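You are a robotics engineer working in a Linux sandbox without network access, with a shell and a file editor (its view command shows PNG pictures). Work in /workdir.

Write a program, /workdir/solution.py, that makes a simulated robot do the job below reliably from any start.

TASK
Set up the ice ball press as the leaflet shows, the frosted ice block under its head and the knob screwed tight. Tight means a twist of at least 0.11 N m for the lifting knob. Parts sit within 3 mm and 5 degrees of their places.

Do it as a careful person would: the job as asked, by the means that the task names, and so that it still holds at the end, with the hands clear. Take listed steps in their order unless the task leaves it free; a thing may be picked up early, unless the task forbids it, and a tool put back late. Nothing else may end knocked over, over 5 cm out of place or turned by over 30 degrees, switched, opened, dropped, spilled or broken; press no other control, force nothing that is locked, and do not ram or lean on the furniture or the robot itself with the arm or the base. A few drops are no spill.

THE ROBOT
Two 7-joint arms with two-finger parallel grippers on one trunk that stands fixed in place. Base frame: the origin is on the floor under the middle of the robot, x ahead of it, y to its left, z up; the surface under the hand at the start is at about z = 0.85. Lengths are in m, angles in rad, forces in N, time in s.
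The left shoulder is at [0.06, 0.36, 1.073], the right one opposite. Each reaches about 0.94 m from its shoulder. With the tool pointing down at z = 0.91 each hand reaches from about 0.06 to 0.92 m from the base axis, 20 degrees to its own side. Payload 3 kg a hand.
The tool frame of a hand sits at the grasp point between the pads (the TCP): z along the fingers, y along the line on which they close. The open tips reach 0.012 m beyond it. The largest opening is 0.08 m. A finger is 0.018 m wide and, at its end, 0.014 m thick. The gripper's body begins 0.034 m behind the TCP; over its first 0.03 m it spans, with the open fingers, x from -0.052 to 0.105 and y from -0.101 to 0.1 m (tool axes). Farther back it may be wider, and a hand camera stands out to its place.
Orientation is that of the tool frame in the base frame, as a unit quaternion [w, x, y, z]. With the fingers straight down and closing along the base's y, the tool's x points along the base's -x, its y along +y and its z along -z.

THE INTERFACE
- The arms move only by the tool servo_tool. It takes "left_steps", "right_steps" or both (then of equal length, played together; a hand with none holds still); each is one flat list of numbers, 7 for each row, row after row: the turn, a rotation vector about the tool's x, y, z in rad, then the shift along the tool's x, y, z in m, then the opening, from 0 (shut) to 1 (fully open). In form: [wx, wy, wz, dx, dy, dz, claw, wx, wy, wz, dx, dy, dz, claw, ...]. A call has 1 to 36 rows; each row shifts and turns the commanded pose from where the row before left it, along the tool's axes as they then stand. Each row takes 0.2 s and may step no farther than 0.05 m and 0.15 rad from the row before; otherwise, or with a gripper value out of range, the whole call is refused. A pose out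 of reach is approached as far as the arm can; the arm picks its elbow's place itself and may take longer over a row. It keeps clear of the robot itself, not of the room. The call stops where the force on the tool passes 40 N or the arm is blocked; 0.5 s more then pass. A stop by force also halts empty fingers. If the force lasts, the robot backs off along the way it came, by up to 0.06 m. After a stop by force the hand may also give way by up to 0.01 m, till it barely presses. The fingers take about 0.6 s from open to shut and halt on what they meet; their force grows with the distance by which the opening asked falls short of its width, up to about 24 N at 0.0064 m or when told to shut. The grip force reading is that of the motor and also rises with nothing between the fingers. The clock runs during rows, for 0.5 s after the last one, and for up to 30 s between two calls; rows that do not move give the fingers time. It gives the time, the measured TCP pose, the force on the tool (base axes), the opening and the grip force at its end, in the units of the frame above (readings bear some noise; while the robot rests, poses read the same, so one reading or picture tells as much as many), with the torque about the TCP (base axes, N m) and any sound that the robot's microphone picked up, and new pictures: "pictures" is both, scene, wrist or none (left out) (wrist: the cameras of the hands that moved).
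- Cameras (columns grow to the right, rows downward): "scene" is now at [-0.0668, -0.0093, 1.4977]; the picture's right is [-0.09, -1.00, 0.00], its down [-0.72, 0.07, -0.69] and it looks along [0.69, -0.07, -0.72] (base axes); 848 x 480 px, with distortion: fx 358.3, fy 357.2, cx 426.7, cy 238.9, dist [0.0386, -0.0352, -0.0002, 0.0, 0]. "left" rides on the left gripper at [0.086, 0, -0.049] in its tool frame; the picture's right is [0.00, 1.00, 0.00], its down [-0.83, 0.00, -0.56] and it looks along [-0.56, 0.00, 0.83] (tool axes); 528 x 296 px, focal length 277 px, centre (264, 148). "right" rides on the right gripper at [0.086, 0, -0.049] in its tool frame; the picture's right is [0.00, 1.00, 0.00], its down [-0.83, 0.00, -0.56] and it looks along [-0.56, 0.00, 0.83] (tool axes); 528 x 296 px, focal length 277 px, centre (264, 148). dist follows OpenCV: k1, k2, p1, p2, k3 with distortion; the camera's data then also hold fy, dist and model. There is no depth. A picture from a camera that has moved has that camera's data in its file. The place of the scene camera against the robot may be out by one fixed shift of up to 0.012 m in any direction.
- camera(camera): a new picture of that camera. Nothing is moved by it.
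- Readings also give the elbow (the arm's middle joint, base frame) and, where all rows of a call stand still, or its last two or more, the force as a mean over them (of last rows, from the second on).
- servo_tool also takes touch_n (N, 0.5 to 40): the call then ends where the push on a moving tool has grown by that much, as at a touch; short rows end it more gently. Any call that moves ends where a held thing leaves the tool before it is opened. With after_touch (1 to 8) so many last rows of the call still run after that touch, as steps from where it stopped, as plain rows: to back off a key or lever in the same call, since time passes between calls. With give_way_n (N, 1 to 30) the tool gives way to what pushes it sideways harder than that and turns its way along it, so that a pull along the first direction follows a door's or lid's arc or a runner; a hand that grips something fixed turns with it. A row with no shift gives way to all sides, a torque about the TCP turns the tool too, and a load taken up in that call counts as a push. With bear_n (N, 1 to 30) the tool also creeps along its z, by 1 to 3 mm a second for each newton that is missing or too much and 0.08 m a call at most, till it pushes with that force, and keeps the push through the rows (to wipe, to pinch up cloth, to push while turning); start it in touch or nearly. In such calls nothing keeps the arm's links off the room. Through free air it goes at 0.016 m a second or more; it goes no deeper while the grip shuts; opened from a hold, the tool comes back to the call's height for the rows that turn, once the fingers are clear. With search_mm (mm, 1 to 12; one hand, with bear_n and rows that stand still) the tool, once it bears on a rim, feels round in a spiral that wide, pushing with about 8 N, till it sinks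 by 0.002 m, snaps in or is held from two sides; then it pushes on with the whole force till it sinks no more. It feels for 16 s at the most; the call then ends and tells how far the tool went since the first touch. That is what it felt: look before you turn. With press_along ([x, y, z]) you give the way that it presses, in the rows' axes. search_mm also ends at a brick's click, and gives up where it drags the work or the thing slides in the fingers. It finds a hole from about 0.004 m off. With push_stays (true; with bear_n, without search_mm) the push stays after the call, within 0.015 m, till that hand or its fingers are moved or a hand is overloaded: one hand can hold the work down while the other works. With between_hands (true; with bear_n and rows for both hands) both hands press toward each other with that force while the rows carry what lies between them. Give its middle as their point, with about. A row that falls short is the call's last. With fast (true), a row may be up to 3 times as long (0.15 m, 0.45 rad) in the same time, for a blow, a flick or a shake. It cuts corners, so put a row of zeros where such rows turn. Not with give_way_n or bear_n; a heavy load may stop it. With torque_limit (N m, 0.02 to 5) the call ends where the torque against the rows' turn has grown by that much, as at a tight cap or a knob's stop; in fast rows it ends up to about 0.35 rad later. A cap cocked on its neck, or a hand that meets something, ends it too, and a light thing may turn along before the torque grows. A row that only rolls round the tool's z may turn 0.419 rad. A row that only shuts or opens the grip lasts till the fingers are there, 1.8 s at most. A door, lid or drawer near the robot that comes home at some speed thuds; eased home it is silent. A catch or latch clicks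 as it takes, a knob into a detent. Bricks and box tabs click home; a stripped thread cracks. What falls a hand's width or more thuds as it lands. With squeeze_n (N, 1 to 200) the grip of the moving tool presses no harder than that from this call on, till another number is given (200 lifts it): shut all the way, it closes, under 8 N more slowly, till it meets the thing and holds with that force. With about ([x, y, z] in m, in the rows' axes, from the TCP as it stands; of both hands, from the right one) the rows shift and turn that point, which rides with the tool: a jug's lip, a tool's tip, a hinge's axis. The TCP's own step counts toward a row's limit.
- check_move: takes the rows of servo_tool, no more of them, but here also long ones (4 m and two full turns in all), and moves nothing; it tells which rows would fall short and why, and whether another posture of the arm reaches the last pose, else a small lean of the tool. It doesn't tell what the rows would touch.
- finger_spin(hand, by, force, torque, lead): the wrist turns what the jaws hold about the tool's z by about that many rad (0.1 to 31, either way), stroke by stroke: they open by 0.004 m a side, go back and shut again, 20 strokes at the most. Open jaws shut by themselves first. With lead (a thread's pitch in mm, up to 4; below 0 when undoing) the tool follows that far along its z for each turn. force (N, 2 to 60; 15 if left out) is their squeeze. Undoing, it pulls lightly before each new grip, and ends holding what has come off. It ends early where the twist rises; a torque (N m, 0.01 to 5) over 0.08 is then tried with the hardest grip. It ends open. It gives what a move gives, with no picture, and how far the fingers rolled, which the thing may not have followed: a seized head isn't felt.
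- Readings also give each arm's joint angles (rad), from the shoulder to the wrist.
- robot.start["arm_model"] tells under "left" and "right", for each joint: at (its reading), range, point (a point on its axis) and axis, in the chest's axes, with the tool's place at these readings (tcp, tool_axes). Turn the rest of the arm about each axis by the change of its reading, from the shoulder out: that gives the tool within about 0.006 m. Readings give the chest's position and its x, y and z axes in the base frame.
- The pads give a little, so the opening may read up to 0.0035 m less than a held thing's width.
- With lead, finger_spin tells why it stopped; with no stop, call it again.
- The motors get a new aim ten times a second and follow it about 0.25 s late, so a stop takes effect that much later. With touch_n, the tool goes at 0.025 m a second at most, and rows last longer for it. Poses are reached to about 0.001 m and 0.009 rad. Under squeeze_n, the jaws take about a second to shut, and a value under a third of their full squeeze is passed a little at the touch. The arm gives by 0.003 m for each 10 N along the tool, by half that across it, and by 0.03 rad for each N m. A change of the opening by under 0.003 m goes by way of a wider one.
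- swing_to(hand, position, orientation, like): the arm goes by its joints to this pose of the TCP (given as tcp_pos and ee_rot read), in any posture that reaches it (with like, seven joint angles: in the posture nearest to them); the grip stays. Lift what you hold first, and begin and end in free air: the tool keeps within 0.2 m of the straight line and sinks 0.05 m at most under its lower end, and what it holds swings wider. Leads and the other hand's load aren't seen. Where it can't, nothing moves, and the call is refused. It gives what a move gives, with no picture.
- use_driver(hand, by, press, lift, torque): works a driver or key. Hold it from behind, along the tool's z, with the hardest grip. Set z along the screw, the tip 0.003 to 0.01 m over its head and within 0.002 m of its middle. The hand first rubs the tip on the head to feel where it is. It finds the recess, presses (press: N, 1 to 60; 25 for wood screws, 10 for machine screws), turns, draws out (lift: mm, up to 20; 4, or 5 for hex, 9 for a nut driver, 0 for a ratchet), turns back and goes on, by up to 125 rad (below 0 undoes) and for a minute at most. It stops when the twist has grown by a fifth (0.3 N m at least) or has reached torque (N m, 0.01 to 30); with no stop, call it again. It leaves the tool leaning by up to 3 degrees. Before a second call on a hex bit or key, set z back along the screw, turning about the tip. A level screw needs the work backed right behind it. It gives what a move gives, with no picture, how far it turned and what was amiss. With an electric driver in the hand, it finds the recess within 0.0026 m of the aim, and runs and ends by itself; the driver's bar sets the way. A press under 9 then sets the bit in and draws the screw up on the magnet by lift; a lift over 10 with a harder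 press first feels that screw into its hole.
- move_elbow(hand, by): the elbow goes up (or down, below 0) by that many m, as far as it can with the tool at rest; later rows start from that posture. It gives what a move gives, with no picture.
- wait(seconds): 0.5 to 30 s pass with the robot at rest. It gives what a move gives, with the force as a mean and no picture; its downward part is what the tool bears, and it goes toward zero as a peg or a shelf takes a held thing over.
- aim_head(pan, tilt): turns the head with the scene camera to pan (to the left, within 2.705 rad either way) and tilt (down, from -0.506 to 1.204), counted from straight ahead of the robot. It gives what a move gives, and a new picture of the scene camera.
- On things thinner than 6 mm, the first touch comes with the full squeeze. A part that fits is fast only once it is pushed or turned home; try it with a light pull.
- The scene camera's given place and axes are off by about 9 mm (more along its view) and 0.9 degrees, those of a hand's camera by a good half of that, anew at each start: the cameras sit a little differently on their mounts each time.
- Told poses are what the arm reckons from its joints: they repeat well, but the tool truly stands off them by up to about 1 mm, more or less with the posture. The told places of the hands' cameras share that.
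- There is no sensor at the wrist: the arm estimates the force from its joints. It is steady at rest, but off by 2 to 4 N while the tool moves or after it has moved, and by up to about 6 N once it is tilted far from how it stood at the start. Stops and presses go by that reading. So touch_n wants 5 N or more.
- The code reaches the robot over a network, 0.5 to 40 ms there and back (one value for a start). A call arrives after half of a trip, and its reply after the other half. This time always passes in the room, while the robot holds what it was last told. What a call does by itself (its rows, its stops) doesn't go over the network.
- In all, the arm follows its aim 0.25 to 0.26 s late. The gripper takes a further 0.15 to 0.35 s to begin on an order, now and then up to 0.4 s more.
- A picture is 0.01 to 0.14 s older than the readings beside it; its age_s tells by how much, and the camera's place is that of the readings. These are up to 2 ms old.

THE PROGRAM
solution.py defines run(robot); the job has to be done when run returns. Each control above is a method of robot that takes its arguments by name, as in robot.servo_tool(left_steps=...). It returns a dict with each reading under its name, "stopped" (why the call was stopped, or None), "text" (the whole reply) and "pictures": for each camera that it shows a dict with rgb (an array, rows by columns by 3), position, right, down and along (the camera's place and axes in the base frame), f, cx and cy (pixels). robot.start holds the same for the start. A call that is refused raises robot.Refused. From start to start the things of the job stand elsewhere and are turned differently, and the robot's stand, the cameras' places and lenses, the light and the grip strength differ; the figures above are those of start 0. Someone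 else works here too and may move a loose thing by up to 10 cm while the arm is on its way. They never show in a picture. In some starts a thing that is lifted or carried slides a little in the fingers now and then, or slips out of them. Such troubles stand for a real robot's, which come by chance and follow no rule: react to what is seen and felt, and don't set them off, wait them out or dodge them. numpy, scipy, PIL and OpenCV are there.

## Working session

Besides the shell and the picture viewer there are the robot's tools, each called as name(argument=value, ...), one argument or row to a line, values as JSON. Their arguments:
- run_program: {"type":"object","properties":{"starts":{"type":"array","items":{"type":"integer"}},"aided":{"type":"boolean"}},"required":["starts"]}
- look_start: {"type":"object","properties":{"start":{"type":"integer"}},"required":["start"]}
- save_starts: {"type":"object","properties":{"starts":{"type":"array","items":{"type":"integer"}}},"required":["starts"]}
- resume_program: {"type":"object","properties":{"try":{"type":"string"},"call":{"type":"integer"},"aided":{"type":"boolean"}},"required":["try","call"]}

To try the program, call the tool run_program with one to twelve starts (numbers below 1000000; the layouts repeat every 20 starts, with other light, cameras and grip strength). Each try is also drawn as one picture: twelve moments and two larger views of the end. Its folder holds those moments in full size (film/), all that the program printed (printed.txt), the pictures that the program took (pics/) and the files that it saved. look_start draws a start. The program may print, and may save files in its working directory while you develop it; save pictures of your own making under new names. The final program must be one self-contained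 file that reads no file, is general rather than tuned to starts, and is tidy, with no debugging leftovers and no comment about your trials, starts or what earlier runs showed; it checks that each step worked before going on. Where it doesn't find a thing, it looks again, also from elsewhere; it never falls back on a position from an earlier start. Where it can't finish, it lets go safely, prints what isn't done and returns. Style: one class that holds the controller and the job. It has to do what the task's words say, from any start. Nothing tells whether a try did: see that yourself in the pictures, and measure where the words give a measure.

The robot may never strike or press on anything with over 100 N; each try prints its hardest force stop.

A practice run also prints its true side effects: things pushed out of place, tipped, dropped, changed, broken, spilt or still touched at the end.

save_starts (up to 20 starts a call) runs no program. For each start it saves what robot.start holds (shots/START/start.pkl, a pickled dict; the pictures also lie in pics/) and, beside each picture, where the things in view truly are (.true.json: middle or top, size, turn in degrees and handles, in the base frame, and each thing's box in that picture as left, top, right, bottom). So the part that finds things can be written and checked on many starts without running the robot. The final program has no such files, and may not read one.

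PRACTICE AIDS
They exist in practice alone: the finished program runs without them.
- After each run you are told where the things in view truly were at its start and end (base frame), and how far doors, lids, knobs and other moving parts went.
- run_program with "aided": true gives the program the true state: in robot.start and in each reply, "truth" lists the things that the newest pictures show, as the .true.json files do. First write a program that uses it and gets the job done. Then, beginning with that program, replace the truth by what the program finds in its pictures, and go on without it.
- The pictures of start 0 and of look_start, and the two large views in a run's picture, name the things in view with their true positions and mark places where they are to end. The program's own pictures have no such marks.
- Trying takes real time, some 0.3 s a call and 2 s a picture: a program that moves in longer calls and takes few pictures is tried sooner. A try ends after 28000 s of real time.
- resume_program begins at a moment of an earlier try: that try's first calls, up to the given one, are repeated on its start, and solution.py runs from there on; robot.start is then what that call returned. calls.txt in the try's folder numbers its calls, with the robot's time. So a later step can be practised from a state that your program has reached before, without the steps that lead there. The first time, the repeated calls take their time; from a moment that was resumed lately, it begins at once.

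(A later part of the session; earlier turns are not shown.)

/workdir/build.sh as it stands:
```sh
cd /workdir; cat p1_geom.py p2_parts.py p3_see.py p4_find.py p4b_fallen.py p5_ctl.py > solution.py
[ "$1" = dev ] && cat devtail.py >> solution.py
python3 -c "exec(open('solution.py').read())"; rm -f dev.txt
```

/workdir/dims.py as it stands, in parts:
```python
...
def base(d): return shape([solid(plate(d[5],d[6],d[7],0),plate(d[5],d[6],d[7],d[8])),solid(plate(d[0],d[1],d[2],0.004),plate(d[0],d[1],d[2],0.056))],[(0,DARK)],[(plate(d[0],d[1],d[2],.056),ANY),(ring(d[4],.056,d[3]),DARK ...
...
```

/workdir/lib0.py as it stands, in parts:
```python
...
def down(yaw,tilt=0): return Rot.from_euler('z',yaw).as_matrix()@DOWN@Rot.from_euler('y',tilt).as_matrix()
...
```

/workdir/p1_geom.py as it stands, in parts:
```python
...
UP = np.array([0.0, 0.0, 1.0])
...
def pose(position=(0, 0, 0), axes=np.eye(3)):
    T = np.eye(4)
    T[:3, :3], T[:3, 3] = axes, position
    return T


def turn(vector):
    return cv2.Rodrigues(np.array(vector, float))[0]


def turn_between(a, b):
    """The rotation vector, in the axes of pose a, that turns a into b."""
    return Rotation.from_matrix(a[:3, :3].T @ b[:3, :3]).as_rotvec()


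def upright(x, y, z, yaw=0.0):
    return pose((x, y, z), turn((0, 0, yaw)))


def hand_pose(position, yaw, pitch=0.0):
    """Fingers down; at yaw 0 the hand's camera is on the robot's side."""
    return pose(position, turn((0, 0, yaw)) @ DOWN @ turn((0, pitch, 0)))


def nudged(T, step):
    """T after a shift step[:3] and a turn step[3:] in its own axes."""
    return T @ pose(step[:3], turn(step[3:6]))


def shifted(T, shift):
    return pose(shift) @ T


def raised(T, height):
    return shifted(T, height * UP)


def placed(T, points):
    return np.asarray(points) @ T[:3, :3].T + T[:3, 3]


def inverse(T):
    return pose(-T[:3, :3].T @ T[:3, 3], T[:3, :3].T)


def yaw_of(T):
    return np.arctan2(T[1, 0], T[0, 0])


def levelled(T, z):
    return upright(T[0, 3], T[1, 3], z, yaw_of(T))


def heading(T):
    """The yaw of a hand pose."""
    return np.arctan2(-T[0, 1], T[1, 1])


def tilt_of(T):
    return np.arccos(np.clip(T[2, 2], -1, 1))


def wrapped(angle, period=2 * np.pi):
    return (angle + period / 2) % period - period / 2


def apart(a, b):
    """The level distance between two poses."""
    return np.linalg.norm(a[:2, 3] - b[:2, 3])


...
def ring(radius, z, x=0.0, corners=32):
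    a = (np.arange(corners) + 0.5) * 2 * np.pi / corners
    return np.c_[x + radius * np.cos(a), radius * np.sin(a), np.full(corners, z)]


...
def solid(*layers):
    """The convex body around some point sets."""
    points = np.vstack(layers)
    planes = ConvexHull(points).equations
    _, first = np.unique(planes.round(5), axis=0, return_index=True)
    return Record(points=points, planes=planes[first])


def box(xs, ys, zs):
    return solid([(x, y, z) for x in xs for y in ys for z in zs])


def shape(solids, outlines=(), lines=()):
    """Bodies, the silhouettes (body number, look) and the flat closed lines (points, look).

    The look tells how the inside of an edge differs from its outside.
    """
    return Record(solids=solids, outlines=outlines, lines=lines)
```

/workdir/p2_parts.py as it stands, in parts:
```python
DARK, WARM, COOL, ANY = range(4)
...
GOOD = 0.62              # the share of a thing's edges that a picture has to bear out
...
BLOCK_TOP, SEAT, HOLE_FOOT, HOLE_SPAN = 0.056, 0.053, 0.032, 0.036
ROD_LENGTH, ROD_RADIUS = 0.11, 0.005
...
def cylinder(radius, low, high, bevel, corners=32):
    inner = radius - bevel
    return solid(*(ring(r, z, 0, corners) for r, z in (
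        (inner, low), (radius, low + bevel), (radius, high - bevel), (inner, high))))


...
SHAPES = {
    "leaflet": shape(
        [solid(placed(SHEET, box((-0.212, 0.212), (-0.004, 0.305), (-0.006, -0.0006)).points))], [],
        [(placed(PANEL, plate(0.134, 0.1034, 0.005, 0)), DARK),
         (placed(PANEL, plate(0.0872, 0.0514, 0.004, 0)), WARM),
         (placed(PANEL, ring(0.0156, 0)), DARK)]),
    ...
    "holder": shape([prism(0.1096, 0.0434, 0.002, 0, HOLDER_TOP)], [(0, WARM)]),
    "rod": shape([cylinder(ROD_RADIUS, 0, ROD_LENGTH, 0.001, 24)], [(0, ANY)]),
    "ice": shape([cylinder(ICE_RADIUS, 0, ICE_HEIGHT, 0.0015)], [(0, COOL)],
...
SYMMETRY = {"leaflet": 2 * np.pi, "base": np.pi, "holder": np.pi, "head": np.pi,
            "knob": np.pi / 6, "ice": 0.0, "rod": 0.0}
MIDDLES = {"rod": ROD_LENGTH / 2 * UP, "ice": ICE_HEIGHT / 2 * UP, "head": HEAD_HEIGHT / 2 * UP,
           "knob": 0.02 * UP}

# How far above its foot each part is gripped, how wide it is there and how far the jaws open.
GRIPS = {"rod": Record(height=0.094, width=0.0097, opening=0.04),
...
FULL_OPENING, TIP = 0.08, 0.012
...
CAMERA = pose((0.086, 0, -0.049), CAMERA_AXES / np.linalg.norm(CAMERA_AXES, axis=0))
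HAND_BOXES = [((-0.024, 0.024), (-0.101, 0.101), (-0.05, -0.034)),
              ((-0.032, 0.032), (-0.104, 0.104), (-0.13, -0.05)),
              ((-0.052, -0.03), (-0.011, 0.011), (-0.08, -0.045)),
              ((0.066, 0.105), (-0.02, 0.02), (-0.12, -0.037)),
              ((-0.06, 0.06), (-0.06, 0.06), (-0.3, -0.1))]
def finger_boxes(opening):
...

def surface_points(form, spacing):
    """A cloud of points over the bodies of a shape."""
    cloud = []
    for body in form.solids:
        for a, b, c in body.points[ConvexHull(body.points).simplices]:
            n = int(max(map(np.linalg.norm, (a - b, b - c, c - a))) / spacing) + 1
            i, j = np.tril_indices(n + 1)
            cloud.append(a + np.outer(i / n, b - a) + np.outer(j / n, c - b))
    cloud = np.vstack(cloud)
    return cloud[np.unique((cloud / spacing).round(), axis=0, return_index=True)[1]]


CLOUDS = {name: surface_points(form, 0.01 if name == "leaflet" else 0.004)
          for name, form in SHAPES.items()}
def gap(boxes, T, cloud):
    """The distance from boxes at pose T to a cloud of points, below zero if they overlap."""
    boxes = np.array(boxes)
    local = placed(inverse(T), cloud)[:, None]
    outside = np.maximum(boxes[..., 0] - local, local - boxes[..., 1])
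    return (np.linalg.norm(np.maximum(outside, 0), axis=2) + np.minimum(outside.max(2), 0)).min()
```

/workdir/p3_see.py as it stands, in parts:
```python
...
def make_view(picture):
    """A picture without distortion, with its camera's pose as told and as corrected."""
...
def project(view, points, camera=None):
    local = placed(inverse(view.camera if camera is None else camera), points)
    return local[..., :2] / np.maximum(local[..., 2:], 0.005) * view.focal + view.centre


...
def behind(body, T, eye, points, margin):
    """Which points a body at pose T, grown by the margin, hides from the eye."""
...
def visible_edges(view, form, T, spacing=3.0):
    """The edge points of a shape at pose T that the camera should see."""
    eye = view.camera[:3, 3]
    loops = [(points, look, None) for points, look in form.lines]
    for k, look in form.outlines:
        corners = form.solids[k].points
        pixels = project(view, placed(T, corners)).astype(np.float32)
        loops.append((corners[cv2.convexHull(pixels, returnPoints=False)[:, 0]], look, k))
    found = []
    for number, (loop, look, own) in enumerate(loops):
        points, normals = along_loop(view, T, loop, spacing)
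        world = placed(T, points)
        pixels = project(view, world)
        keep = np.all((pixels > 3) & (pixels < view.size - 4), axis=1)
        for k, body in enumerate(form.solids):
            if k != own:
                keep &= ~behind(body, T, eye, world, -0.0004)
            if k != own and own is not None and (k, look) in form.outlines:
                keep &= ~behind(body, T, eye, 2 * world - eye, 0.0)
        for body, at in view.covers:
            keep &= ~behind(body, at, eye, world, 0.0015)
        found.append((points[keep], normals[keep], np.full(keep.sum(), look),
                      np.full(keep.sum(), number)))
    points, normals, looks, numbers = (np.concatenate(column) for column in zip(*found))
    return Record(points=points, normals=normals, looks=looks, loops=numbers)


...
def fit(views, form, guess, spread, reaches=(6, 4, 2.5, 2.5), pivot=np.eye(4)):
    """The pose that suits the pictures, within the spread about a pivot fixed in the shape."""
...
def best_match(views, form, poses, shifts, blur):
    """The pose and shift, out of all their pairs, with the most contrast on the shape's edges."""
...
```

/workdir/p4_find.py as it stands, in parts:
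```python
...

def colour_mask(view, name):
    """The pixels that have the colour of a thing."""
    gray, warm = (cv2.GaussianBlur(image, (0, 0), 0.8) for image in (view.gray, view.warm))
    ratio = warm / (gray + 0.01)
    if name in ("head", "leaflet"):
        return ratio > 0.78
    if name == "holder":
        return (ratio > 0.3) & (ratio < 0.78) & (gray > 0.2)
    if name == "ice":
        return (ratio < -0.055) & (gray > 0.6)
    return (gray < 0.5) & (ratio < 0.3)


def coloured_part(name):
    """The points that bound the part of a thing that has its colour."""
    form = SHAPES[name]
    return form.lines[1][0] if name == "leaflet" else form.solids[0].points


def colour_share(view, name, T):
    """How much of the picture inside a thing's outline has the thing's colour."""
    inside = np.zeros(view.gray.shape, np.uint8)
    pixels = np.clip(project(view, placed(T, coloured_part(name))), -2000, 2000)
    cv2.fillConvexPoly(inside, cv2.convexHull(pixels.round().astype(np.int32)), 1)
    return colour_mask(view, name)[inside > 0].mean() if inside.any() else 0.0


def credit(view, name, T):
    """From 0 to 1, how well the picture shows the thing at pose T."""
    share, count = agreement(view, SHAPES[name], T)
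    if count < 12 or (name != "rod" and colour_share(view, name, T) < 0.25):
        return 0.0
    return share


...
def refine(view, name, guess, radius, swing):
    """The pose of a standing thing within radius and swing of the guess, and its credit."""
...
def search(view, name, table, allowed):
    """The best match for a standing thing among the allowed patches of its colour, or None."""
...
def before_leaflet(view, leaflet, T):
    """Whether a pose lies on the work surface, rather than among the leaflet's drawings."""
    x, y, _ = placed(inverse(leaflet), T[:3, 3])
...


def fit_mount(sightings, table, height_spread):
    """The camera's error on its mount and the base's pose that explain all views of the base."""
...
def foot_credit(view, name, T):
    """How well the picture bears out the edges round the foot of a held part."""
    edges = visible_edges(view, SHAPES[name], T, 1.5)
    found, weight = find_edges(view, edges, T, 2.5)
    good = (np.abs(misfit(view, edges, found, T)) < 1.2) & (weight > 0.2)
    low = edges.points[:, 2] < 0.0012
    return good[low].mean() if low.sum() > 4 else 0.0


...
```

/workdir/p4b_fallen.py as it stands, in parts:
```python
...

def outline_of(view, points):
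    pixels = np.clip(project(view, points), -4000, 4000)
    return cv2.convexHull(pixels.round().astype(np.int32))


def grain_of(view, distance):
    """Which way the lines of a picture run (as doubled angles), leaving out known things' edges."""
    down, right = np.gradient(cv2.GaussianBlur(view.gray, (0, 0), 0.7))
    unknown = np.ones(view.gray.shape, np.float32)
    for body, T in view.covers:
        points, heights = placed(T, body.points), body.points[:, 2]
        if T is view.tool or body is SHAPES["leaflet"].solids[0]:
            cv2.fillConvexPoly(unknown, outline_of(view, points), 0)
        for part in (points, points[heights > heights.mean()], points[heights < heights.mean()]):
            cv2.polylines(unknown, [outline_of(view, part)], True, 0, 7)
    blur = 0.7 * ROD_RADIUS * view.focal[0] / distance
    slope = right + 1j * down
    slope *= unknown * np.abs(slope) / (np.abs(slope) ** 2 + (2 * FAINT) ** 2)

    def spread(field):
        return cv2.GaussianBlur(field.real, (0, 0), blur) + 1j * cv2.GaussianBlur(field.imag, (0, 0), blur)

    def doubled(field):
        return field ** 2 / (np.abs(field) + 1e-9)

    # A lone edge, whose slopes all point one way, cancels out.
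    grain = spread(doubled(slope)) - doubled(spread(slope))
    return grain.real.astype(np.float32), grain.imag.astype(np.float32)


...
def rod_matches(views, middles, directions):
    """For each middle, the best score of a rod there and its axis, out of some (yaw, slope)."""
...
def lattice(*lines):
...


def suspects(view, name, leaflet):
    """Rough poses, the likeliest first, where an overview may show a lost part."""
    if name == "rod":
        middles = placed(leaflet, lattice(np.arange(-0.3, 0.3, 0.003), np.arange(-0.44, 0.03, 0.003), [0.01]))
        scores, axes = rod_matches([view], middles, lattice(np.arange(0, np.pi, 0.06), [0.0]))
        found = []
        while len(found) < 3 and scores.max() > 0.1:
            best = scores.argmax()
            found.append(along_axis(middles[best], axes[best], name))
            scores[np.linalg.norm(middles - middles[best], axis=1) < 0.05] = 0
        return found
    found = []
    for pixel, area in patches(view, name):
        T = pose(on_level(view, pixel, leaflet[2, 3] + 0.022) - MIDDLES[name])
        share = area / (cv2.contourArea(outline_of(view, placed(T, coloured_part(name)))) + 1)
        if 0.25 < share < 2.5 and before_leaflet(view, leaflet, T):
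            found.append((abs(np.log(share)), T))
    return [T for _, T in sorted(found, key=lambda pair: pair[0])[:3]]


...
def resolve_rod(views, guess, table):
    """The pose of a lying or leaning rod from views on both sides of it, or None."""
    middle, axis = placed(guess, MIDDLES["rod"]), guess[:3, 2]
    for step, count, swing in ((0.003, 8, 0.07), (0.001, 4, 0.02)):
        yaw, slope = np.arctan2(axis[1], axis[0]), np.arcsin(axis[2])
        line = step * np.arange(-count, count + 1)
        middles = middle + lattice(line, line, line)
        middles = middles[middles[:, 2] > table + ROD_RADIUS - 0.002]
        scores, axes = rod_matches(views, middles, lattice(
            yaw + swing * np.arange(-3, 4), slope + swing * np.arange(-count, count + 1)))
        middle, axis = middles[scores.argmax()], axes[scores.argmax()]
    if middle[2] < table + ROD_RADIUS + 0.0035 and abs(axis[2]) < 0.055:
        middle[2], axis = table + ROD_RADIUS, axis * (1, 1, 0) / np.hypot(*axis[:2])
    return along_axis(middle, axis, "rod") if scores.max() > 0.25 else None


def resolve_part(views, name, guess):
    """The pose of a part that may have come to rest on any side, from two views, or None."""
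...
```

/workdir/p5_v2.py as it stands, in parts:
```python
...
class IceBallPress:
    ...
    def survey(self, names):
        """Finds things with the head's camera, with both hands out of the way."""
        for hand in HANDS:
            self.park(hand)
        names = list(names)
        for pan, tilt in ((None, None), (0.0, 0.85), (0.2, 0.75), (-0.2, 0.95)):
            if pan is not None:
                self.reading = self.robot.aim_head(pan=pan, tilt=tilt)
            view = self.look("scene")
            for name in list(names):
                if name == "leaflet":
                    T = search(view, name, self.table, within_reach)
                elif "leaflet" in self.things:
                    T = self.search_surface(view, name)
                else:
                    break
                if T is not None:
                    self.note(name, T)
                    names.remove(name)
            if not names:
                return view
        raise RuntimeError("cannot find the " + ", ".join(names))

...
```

View /workdir/v/a.png

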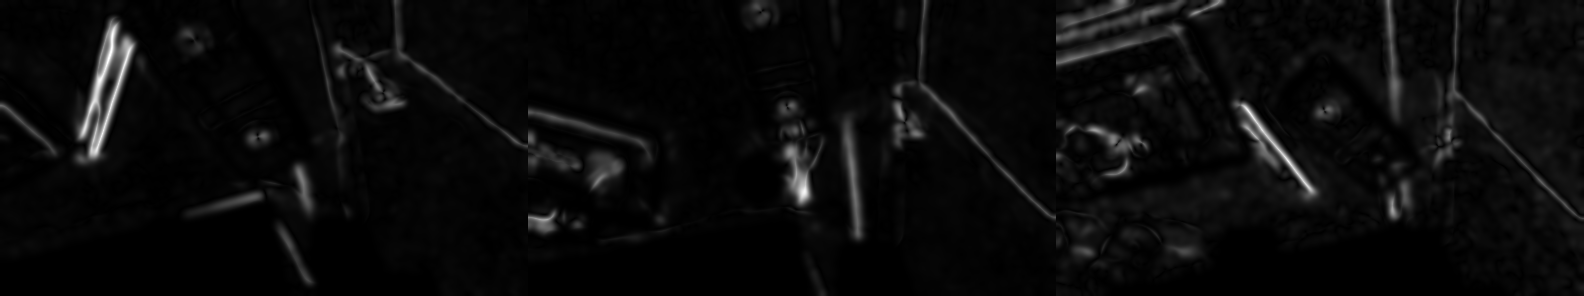

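```bash
cd /workdir && cat > p5_ctl.py <<'E'


# ---------------------------------------------------------------- the robot and its job

HANDS = {"left": 1, "right": -1}
STEPS = ("rod 1", "rod 2", "ice", "head", "knob")
TABLE = 0.85
TIGHTENING = 0.25        # N m, safely over the 0.11 that counts as tight
TROUBLES = 14            # how many failed steps the job puts up with
PROBES = ((0, 0), (0, 0), (0.0015, 0), (-0.0015, 0), (0, 0.0012), (0, -0.0012), (0.003, 0), (-0.003, 0))


def kind(key):
    return key.split()[0]


def azimuth(hand, position):
    """The direction from a hand's shoulder to a point."""
    return np.arctan2(position[1] - 0.36 * HANDS[hand], position[0] - 0.06)


def wrist_turn(hand, T):
    """How far a hand pose turns the last joint from the middle of its range."""
    return wrapped(heading(T) - azimuth(hand, T[:3, 3]) + 0.78 * HANDS[hand])


def between(hand, a, b, share):
    """The hand pose part of the way from a to b, turning the way that the wrist can."""
    turns = [wrist_turn(hand, T) + azimuth(hand, T[:3, 3]) for T in (a, b)]
    swing = turns[1] - turns[0]
    unswung = pose(axes=turn((0, 0, -swing)) @ b[:3, :3])
    axes = turn((0, 0, share * swing)) @ a[:3, :3] @ turn(share * turn_between(a, unswung))
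    return pose(a[:3, 3] + share * (b[:3, 3] - a[:3, 3]), axes)


def aimed_at(point, yaw, pitch, distance):
    """The hand pose from which the hand's camera looks straight at a point."""
    T = hand_pose((0, 0, 0), yaw, pitch)
    lens = T @ CAMERA
    return shifted(T, point - distance * lens[:3, 2] - lens[:3, 3])


def depth_below(cloud, T):
    """How far points given in the tool's axes reach below the TCP."""
    return -(cloud @ T[2, :3]).min()


def righting_grasps(name, T, table):
    """Grasps of a fallen part, with their costs and the pitch of the hand that sets it down.

    That pitch stands the part up or brings it a quarter turn nearer to that. At a higher cost
    it only lays the part flat, for one that leans or is hemmed in.
    """
    middle, axis = placed(T, MIDDLES[name]), T[:3, 2]
    across, goal, either_end = np.cross(UP, axis), axis, name in ("rod", "ice")
    if name == "head" and abs(T[2, 1]) > 0.7:
        across, goal, either_end = axis, T[:3, 0], True
    elif name == "head" or abs(axis[2]) > 0.9:
        across = T[:3, 1]
        if axis[2] < -0.6 and not either_end:
            goal, either_end = T[:3, 0], True
    cloud = placed(T, CLOUDS[name])
    leaning = name == "rod" and abs(axis[2]) > 0.01
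    length = ROD_LENGTH / 2 - 0.007 if name == "rod" else 0.008
    for yaw in np.arctan2(-across[0], across[1]) + np.array([0, np.pi]):
        toward = hand_pose(middle, yaw)[:3, 0]
        up = -goal if either_end and goal @ toward < 0 else goal
        swing = np.arctan2(up @ toward, up[2])
        swings = [(swing - np.sign(swing) * np.pi / 2, 40.0)] * (abs(swing) > 1)
        if not leaning:
            swings += [(swing - np.sign(swing) * share * RIGHTS_ITSELF[name], 3 * share) for share in (0, 0.5, 1)]
        for pitch, offset in lattice(np.arange(-0.55, 1.06, 0.05), np.arange(-length, length + 1e-6, 0.004)):
            grasp = hand_pose(middle + offset * (up if name == "rod" else toward), yaw, pitch)
            tips, body = depth_below(FINGER_CORNERS, grasp), depth_below(HAND_CORNERS, grasp)
            lowest = max(table + max(tips + 0.0007, body + 0.004), cloud[:, 2].max() - 0.024)
            lift = max(lowest - grasp[2, 3], 0) if name != "rod" else max(table + tips + 0.0007 - grasp[2, 3], 0.003)
            grasp = raised(grasp, lift)
            if (name != "head" and lift > tips - 0.0035) or grasp[2, 3] - body < table + 0.004:
                continue
            held = placed(inverse(grasp), cloud)
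            for swing, cost in swings:
                release = hand_pose(middle, yaw, pitch + swing)
                room = depth_below(held, release) - depth_below(HAND_CORNERS, release)
                if room > 0.004 and gap(HAND_BOXES, np.eye(4), held) > 0.004:
                    cost += ((20 if name == "rod" else 2) * pitch ** 2 + 3 * (offset / length) ** 2
                             + (max(0.015 - room, 0) / 0.005) ** 2)
                    yield cost, grasp, pitch + swing


class IceBallPress:
    """The controller of both arms, and the steps of the job. A step that fails raises
    RuntimeError; the job then puts things in order and goes on from where it stands."""

    def __init__(self, robot):
        self.robot = robot
        self.reading = robot.start
        self.aim = {hand: self.tool(hand) for hand in HANDS}
        self.opening = {hand: FULL_OPENING for hand in HANDS}
        self.held = {hand: None for hand in HANDS}
        self.mount = {camera: np.eye(4) for camera in ("scene", *HANDS)}
        self.calibrated = False
        self.table = TABLE
        self.things = {}         # the poses of all things whose place is known
        self.seated = {}         # for parts that sit in the holder or the base: in which
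        self.last_seen = {}
        self.tight = False

    # ------------------------------------------------------------ moving

    def tool(self, hand):
        w, x, y, z = self.reading[hand + "_ee_rot"]
        return pose(self.reading[hand + "_tcp_pos"], Rotation.from_quat([x, y, z, w]).as_matrix())

    def width(self, hand):
        return self.reading[hand + "_grip_width"]

    def rows(self, hand, poses):
        rows = []
        for a, b in zip([self.aim[hand]] + poses, poses):
            rows += [*turn_between(a, b), *placed(inverse(a), b[:3, 3]), self.opening[hand] / FULL_OPENING]
        return {hand + "_steps": [round(float(value), 7) for value in rows]}

    def in_reach(self, hand, *targets):
        poses = [self.aim[hand]]
        for T in targets:
            poses += [between(hand, poses[-1], T, 0.5), T]
        return "every row is in reach" in self.robot.check_move(**self.rows(hand, poses[1:]))["text"]

    def servo(self, hand, poses, **options):
        """Takes the hand through the poses; tells why it was stopped, if it was."""
        for first in range(0, len(poses), 36):
            batch = poses[first:first + 36]
            self.reading = self.robot.servo_tool(**self.rows(hand, batch), **options)
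            stopped, there = self.reading["stopped"], self.tool(hand)
            short = (np.linalg.norm(there[:3, 3] - batch[-1][:3, 3]) > 0.004
                     or np.linalg.norm(turn_between(there, batch[-1])) > 0.05)
            self.aim[hand] = there if stopped or short else batch[-1]
            self.check_hold(hand)
            if stopped or short:
                return stopped
        return None

    def move(self, hand, target, **options):
        """A straight move with a gentle start and stop."""
        start = self.aim[hand]
        distance = np.linalg.norm(target[:3, 3] - start[:3, 3])
        angle = 2 * np.linalg.norm(turn_between(start, between(hand, start, target, 0.5)))
        if "touch_n" in options:
            count = int(max(distance / 0.004, angle / 0.05)) + 1
            shares = np.arange(1, count + 1) / count
        else:
            count = int(max(distance / (0.02 if self.held[hand] else 0.03), angle / 0.08)) + 1
            shares = np.arange(1, count + 1) / count
            shares = shares * shares * (3 - 2 * shares)
        return self.servo(hand, [between(hand, start, target, s) for s in shares], **options)

    def go(self, hand, target):
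        """A move through free air, which has to arrive."""
        for _ in range(2):
            stopped = self.move(hand, target)
            if stopped:
                break
            if self.aim[hand] is not None and np.allclose(self.aim[hand], target, atol=0.006):
                return
        raise RuntimeError(f"the {hand} hand did not get through ({stopped})")

    def settle(self, hand, target, point=(0, 0, 0), tolerance=0.0004):
        """Trims the aim till a point of the tool stands where the target pose has it."""
        for _ in range(8):
            miss = placed(target, point) - placed(self.tool(hand), point)
            lean = turn_between(self.tool(hand), target)
            lean *= np.linalg.norm(lean) > 0.014
            if np.linalg.norm(miss[:2]) < tolerance and abs(miss[2]) < 0.001 and not lean.any():
                return
            self.move(hand, shifted(self.aim[hand] @ pose(axes=turn(0.7 * lean)), 0.7 * miss))

    def close_in(self, hand, target):
        """Brings the open fingers round a thing, by touch."""
        for _ in range(2):
            if not self.move(hand, target, touch_n=7):
                return self.settle(hand, target, tolerance=0.0007)
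            left = np.linalg.norm(self.tool(hand)[:3, 3] - target[:3, 3])
            self.go(hand, nudged(self.aim[hand], (0, 0, -0.001 if left < 0.003 else -0.008, 0, 0, 0)))
            if left < 0.003:
                return None
        raise RuntimeError(f"the {hand} hand met something on its way down")

    def set_jaws(self, hand, opening):
        self.opening[hand] = opening
        self.servo(hand, [self.aim[hand]] * 2)

    def check_hold(self, hand):
        load = self.held[hand]
        if load and self.width(hand) < load.width - 0.005:
            self.held[hand] = None
            self.last_seen[load.key] = self.tool(hand)
            raise RuntimeError(f"the {load.key} slipped out of the fingers")

    def load_cloud(self, hand):
        load = self.held[hand]
        return placed(inverse(load.grip), CLOUDS[kind(load.key)])

    def clearances(self, hand, T, opening, skip=()):
        """The gaps between each thing and the hand, with its load, at pose T."""
        boxes = HAND_BOXES + finger_boxes(opening)
        if self.held[hand]:
            cloud = self.load_cloud(hand)
            boxes = boxes + [np.c_[cloud.min(0), cloud.max(0)]]
        return np.array([gap(boxes, T, placed(at, CLOUDS[kind(key)]))
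                         for key, at in self.things.items() if key not in skip] or [1.0])

    def strain(self, hand, T, opening, skip=()):
        """How unsuitable a hand pose is: near things, far out, or near the wrist's limit."""
        gaps = self.clearances(hand, T, opening, skip)
        near = np.sum((np.maximum(0.02 - gaps, 0) / 0.004) ** 2) + 100 * (gaps.min() < 0)
        reach = np.hypot(T[0, 3] - 0.06, T[1, 3] - 0.36 * HANDS[hand])
        corners = placed(T, [(0, 0.1, -0.034), (0, -0.1, -0.034), (0.105, 0, -0.037), (0, 0, -0.3)])
        aside = np.maximum(np.abs(placed(inverse(self.things["leaflet"]), corners)[:, 0]) - 0.27, 0)
        low = corners[:, 2] < self.table + np.array([0.075, 0.075, 0.075, 0.29])
        return (near + aside[low] @ np.array([60, 60, 60, 300])[low] + 2 * reach
                + (max(reach - 0.72, 0) / 0.02) ** 2
                + (max(abs(wrist_turn(hand, T)) - 2.2, 0) / 0.08) ** 2
                + 0.25 * wrapped(heading(T) + 0.3 * HANDS[hand]) ** 2)

    def travel(self, hand, target):
        """Goes to a pose above the things: straight if the way is free, else over them."""
        start, opening = self.aim[hand], self.width(hand)
        needed = np.minimum(0.025, np.minimum(self.clearances(hand, start, opening),
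                                              self.clearances(hand, target, opening)) - 0.002)

        def free(a, b):
            return all((self.clearances(hand, between(hand, a, b, share), opening) > needed).all()
                       for share in np.linspace(0, 1, int(apart(a, b) / 0.03) + 10))

        lowest = self.table + 0.13
        if self.held[hand]:
            lowest = self.table + 0.065 + max(depth_below(self.load_cloud(hand), T) for T in (start, target))
        if apart(start, target) < 0.03 and np.linalg.norm(turn_between(start, target)[:2]) < 0.1:
            lowest = self.table
        for height in np.arange(lowest, lowest + 0.3, 0.02):
            a, b = (raised(T, max(height - T[2, 3], 0)) for T in (start, target))
            if free(a, b):
                break
        for T in (a, b, target):
            if not np.allclose(T, self.aim[hand], atol=1e-4):
                self.go(hand, T)

    def park(self, hand):
        spot = hand_pose((0.38, 0.33 * HANDS[hand], 1.17), 0)
        if apart(self.aim[hand], spot) > 0.02:
            self.travel(hand, spot)

    def make_room(self, hand):
        for other in HANDS:
            if other != hand:
                self.park(other)

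    def hand_for(self, T):
        """Gets the hand ready that is best placed to look at a pose."""
        hand = "left" if T[1, 3] > 0 else "right"
        self.make_room(hand)
        self.set_jaws(hand, FULL_OPENING)
        return hand

    # ------------------------------------------------------------ looking

    def look(self, camera):
        self.reading = self.robot.wait(seconds=0.5)
        view = make_view(self.robot.camera(camera=camera)["pictures"][camera])
        view.hand = camera
        if camera in HANDS:
            self.check_hold(camera)
            view.tool = pose(self.tool(camera)[:3, 3], view.told[:3, :3] @ CAMERA[:3, :3].T)
            view.told, view.opening = view.tool @ CAMERA, self.width(camera)
        view.camera = view.told @ self.mount[camera]
        return view

    def look_at(self, hand, point, angles, distance):
        """Looks at a point from the most suitable of some (yaw, pitch)."""
        def cost(T, farther):
            eye = (T @ CAMERA)[:3, 3]
            hidden = sum(behind(body, at, eye, point[None] + 0.02 * (eye - point) / distance, 0.0)[0]
                         for key, at in self.things.items() if apart(at, pose(point)) > 0.04
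                         for body in SHAPES[kind(key)].solids)
            return self.strain(hand, T, FULL_OPENING) + 8 * hidden + 60 * farther

        options = [(aimed_at(point, yaw, pitch, distance + farther), farther)
                   for yaw, pitch in angles for farther in (0, 0.03, 0.06, 0.11)]
        for T, _ in sorted(options, key=lambda option: cost(*option)):
            if self.clearances(hand, T, FULL_OPENING).min() > 0.012 and self.in_reach(hand, T):
                self.travel(hand, T)
                return self.cover(self.look(hand))
        raise RuntimeError("there is no room to look")

    def cover(self, view, *wanted):
        """Notes in a view all that may hide the wanted things."""
        covering = dict(self.things)
        view.covers = []
        if view.hand in HANDS:
            view.covers = [(box(*sides), view.tool) for sides in finger_boxes(view.opening)]
            load = self.held[view.hand]
            if load:
                covering[load.key] = view.tool @ inverse(load.grip)
        view.covers += [(body, T) for key, T in covering.items() if key not in wanted
                        for body in SHAPES[kind(key)].solids]
        return view

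    def note(self, key, T):
        """Records where a thing stands; what sits in it goes along."""
        before = self.things.get(key)
        if before is not None and SYMMETRY[kind(key)]:
            twist = yaw_of(before) - yaw_of(T)
            T = T @ upright(0, 0, 0, twist - wrapped(twist, SYMMETRY[kind(key)]))
        for rider, support in self.seated.items():
            if support == key:
                self.things[rider] = T @ inverse(before) @ self.things[rider]
        self.things[key] = T

    def forget(self, key):
        self.seated.pop(key, None)
        if key in self.things:
            self.last_seen[key] = self.things.pop(key)

    def survey(self, names):
        """Finds standing things with the head's camera, with both hands out of the way."""
        for hand in HANDS:
            self.park(hand)
        names, first = list(names), None
        for pan, tilt in ((None, None), (0.0, 0.85), (0.2, 0.75), (-0.2, 0.95)):
            if pan is not None:
                self.reading = self.robot.aim_head(pan=pan, tilt=tilt)
            view = self.look("scene")
            for name in list(names):
                if name == "leaflet":
                    T = search(view, name, self.table, within_reach)
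                elif "leaflet" in self.things:
                    T = self.search_surface(view, name)
                else:
                    break
                if T is not None:
                    self.note(name, T)
                    names.remove(name)
            if not names:
                break
        if set(names) - set(STEPS):
            raise RuntimeError("cannot find the " + ", ".join(names))
        return view

    def search_surface(self, view, name):
        return search(view, name, self.table, lambda T: before_leaflet(view, self.things["leaflet"], T))

    def sight(self, view, key, radius=0.012):
        """Measures a standing thing in a hand's picture, where it was or anywhere in view."""
        name = kind(key)
        self.cover(view, key)
        T, score = refine(view, name, self.things[key], radius, 0.15)
        if score < 0.8 and name != "rod" and key not in self.seated:
            view.covers = [(body, at) for body, at in view.covers if at is view.tool]
            elsewhere = self.search_surface(view, name)
            if elsewhere is not None and credit(view, name, elsewhere) > score:
                T, score = elsewhere, credit(view, name, elsewhere)
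        if score >= GOOD:
            self.note(key, T)
        return score >= GOOD

    def inspect(self, name):
        """Measures the base or the holder from its long side; returns the picture."""
        for _ in range(3):
            T = self.things[name]
            angles = [(yaw_of(T) + side + bias, 0) for side in (np.pi / 2, -np.pi / 2) for bias in (0, 0.4, -0.4)]
            view = self.look_at(self.hand_for(T), placed(T, (0, 0, 0.07)), angles, 0.23)
            if not self.sight(view, name):
                self.survey([name])
            elif apart(T, self.things[name]) < 0.01:
                return view
        raise RuntimeError(f"cannot make out the {name}")

    def calibrate(self, hand):
        """Finds how the hand's camera sits on its mount, from views round the press base."""
        self.make_room(hand)
        views = []
        for yaw, pitch, distance in ((0, 0, 0.24), (-0.8, 0, 0.17), (0, 0.25, 0.18),
                                     (0.3, -0.25, 0.19), (1.1, 0, 0.17)):
            point = placed(self.things["base"], (0, 0, BLOCK_TOP))
            for farther in np.arange(0, 0.15, 0.01):
                T = aimed_at(point, -HANDS[hand] * yaw, pitch, distance + farther)
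                if self.clearances(hand, T, FULL_OPENING).min() > (0.02 if views else 0.05):
                    break
            self.travel(hand, T)
            view = self.look(hand)
            view.rough = True
            if not self.sight(view, "base", 0.02 if views else 0.04):
                raise RuntimeError("cannot make out the base from near by")
            views.append((self.cover(view, "base"), self.things["base"]))
            self.note("base", levelled(self.things["base"], self.table))
        self.mount[hand], base = fit_mount(views, self.table, 0.001 if hand == "left" else 0)
        self.table = base[2, 3]
        self.note("base", base)

    def take_stock(self):
        """Finds all things, and makes the cameras agree on where they are."""
        self.seated = {}
        view = self.survey(("leaflet", "base", "holder", "ice", "head", "knob"))
        seen = dict(self.things)
        for rod in STEPS[:2]:
            self.things[rod], self.seated[rod] = self.slot_of(rod), "holder"
        self.calibrate("left")
        shift = self.things["base"][:3, 3] - seen.pop("base")[:3, 3]
        if np.linalg.norm(shift) > 0.045:
            raise RuntimeError("the base is not where it was first seen")
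        self.mount["scene"] = inverse(view.told) @ shifted(view.camera, shift)
        for key, T in seen.items():
            if key not in self.seated:
                self.note(key, shifted(T, shift))
        self.calibrate("right")
        self.calibrated = True

    def locate(self, key):
        """Finds a lost part, however it has come to rest."""
        name, leaflet = kind(key), self.things["leaflet"]
        if name == "rod":
            view = self.inspect("holder")
            if credit(self.cover(view), name, fit([view], SHAPES[name], self.slot_of(key), SNUG)) > 0.7:
                self.things[key], self.seated[key] = self.slot_of(key), "holder"
                return
        centre = leaflet @ pose((0, -0.16, 0))
        last = self.last_seen.get(key, centre)
        for T, yaw in ((last, 0.0), (centre, 0.8), (centre, -0.8), (last, 2.2), (last, -2.2)):
            hand = self.hand_for(T)
            angles = [(yaw + bias, 0.2) for bias in (0, 0.3, -0.3, 0.6, -0.6)]
            view = self.look_at(hand, levelled(T, self.table)[:3, 3], angles, 0.33)
            for guess in suspects(view, name, leaflet):
                found = self.examine(name, guess)
                if found is not None:
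                    self.things[key] = found
                    return
        raise RuntimeError(f"cannot find the {key}")

    def examine(self, name, guess):
        """The pose of a part from two near views of where it seems to be, or None."""
        hand, point = self.hand_for(guess), placed(guess, MIDDLES[name])
        lying_rod = name == "rod" and tilt_of(guess) > 0.1
        yaws = heading(guess) + np.array([0.5, -0.5]) * np.pi if lying_rod else np.arange(-3, 3, 0.5)
        views = [self.look_at(hand, point, [(yaw + bias, 0.05) for yaw in yaws for bias in (0, 0.25, -0.25)], 0.21)]
        yaw = heading(views[0].tool)
        angles = [(yaw, 0.7)] + [(yaw + np.pi + bias, pitch) for bias in (0, 0.4, -0.4) for pitch in (0.1, 0.4)]
        angles += [(yaw + side, 0.05) for side in (1.5, -1.5) if not lying_rod]
        views.append(self.look_at(hand, point, angles, 0.21))
        return resolve_rod(views, guess, self.table) if name == "rod" else resolve_part(views, name, guess)

E
python3 - <<'E'
s=open('p5_ctl.py').read()
s=s.replace("            if self.aim[hand] is not None and np.allclose(","            if np.allclose(").replace("names, first = list(names), None","names = list(names)")
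open('p5_ctl.py','w').write(s)
s=open('p2_parts.py').read()
s=s.replace('''"rod": shape([cylinder(ROD_RADIUS, 0, ROD_LENGTH, 0.001, 24)], [(0, ANY)]),''','''"rod": shape([solid(*(ring(r, z, 0, 24) for r, z in (
        (0.0038, 0), (ROD_RADIUS, 0.0025), (ROD_RADIUS, ROD_LENGTH - 0.0025), (0.0038, ROD_LENGTH))))],
        [(0, ANY)]),''')
s=s.replace('''# How far above its foot''','''# The lean from which a part that is let go surely falls back onto its foot (rad).
RIGHTS_ITSELF = {"rod": 0.0, "ice": 0.3, "head": 0.2, "knob": 0.14}

# How far above its foot''')
s=s.replace('''def surface_points(''','''HAND_CORNERS = np.vstack([box(*sides).points for sides in HAND_BOXES])
FINGER_CORNERS = box((-0.009, 0.009), (-0.02, 0.02), (0, TIP)).points


def surface_points(''')
open('p2_parts.py','w').write(s)
s=open('p4_find.py').read()
s=s.replace('''    cv2.fillConvexPoly(inside, cv2.convexHull(pixels.round().astype(np.int32)), 1)
    return colour_mask(view, name)[inside > 0].mean() if inside.any() else 0.0
''','''    for body, at in view.covers:
        cv2.fillConvexPoly(inside, outline_of(view, placed(at, body.points)), 0)
    return colour_mask(view, name)[inside > 0].mean() if inside.any() else 1.0
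''').replace('''    pixels = np.clip(project(view, placed(T, coloured_part(name))), -2000, 2000)
''','''    cv2.fillConvexPoly(inside, outline_of(view, placed(T, coloured_part(name))), 1)
''')
s=s.replace('''def colour_share(''','''def outline_of(view, points):
    pixels = np.clip(project(view, points), -4000, 4000)
    return cv2.convexHull(pixels.round().astype(np.int32))


def colour_share(''')
s=s.replace("low = edges.points[:, 2] < 0.0012","low = edges.points[:, 2] < 0.002")
s=s.replace('''def colour_mask(''','''SNUG = (0.001, 0.001, 0.001, 0.01, 0.01, 0)      # the spread of a part in its seat


def colour_mask(''')
open('p4_find.py','w').write(s)
s=open('p4b_fallen.py').read()
i=s.index('def outline_of'); j=s.index('def grain_of'); s=s[:i]+s[j:]
s=s.replace('''        found = []
        while len(found) < 3''','''        tall = middles + (ROD_LENGTH / 2 - 0.01) * UP
        standing = rod_matches([view], tall, [(0, np.pi / 2)])
        scores, axes, middles = np.r_[scores, standing[0]], np.r_[axes, standing[1]], np.r_[middles, tall]
        found = []
        while len(found) < 3''')
s=s.replace('''    middle, axis = placed(guess, MIDDLES["rod"]), guess[:3, 2]
''','''    if tilt_of(guess) < 0.1:
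        T = levelled(guess, table)
        line = np.arange(-0.01, 0.0101, 0.001)
        T = best_match(views, SHAPES["rod"], [T], lattice(line, line, [0.0]), 1.0)
        T = fit(views, SHAPES["rod"], T, (0.003, 0.003, 0, 0, 0, 0), (3, 2.5))
        return T if min(credit(view, "rod", T) for view in views) > GOOD else None
    middle, axis = placed(guess, MIDDLES["rod"]), guess[:3, 2]
''')
open('p4b_fallen.py','w').write(s)
E
sed -i 's/p5_ctl.py >/p5_ctl.py p6_job.py >/' build.sh
```

```text
(no output)
```

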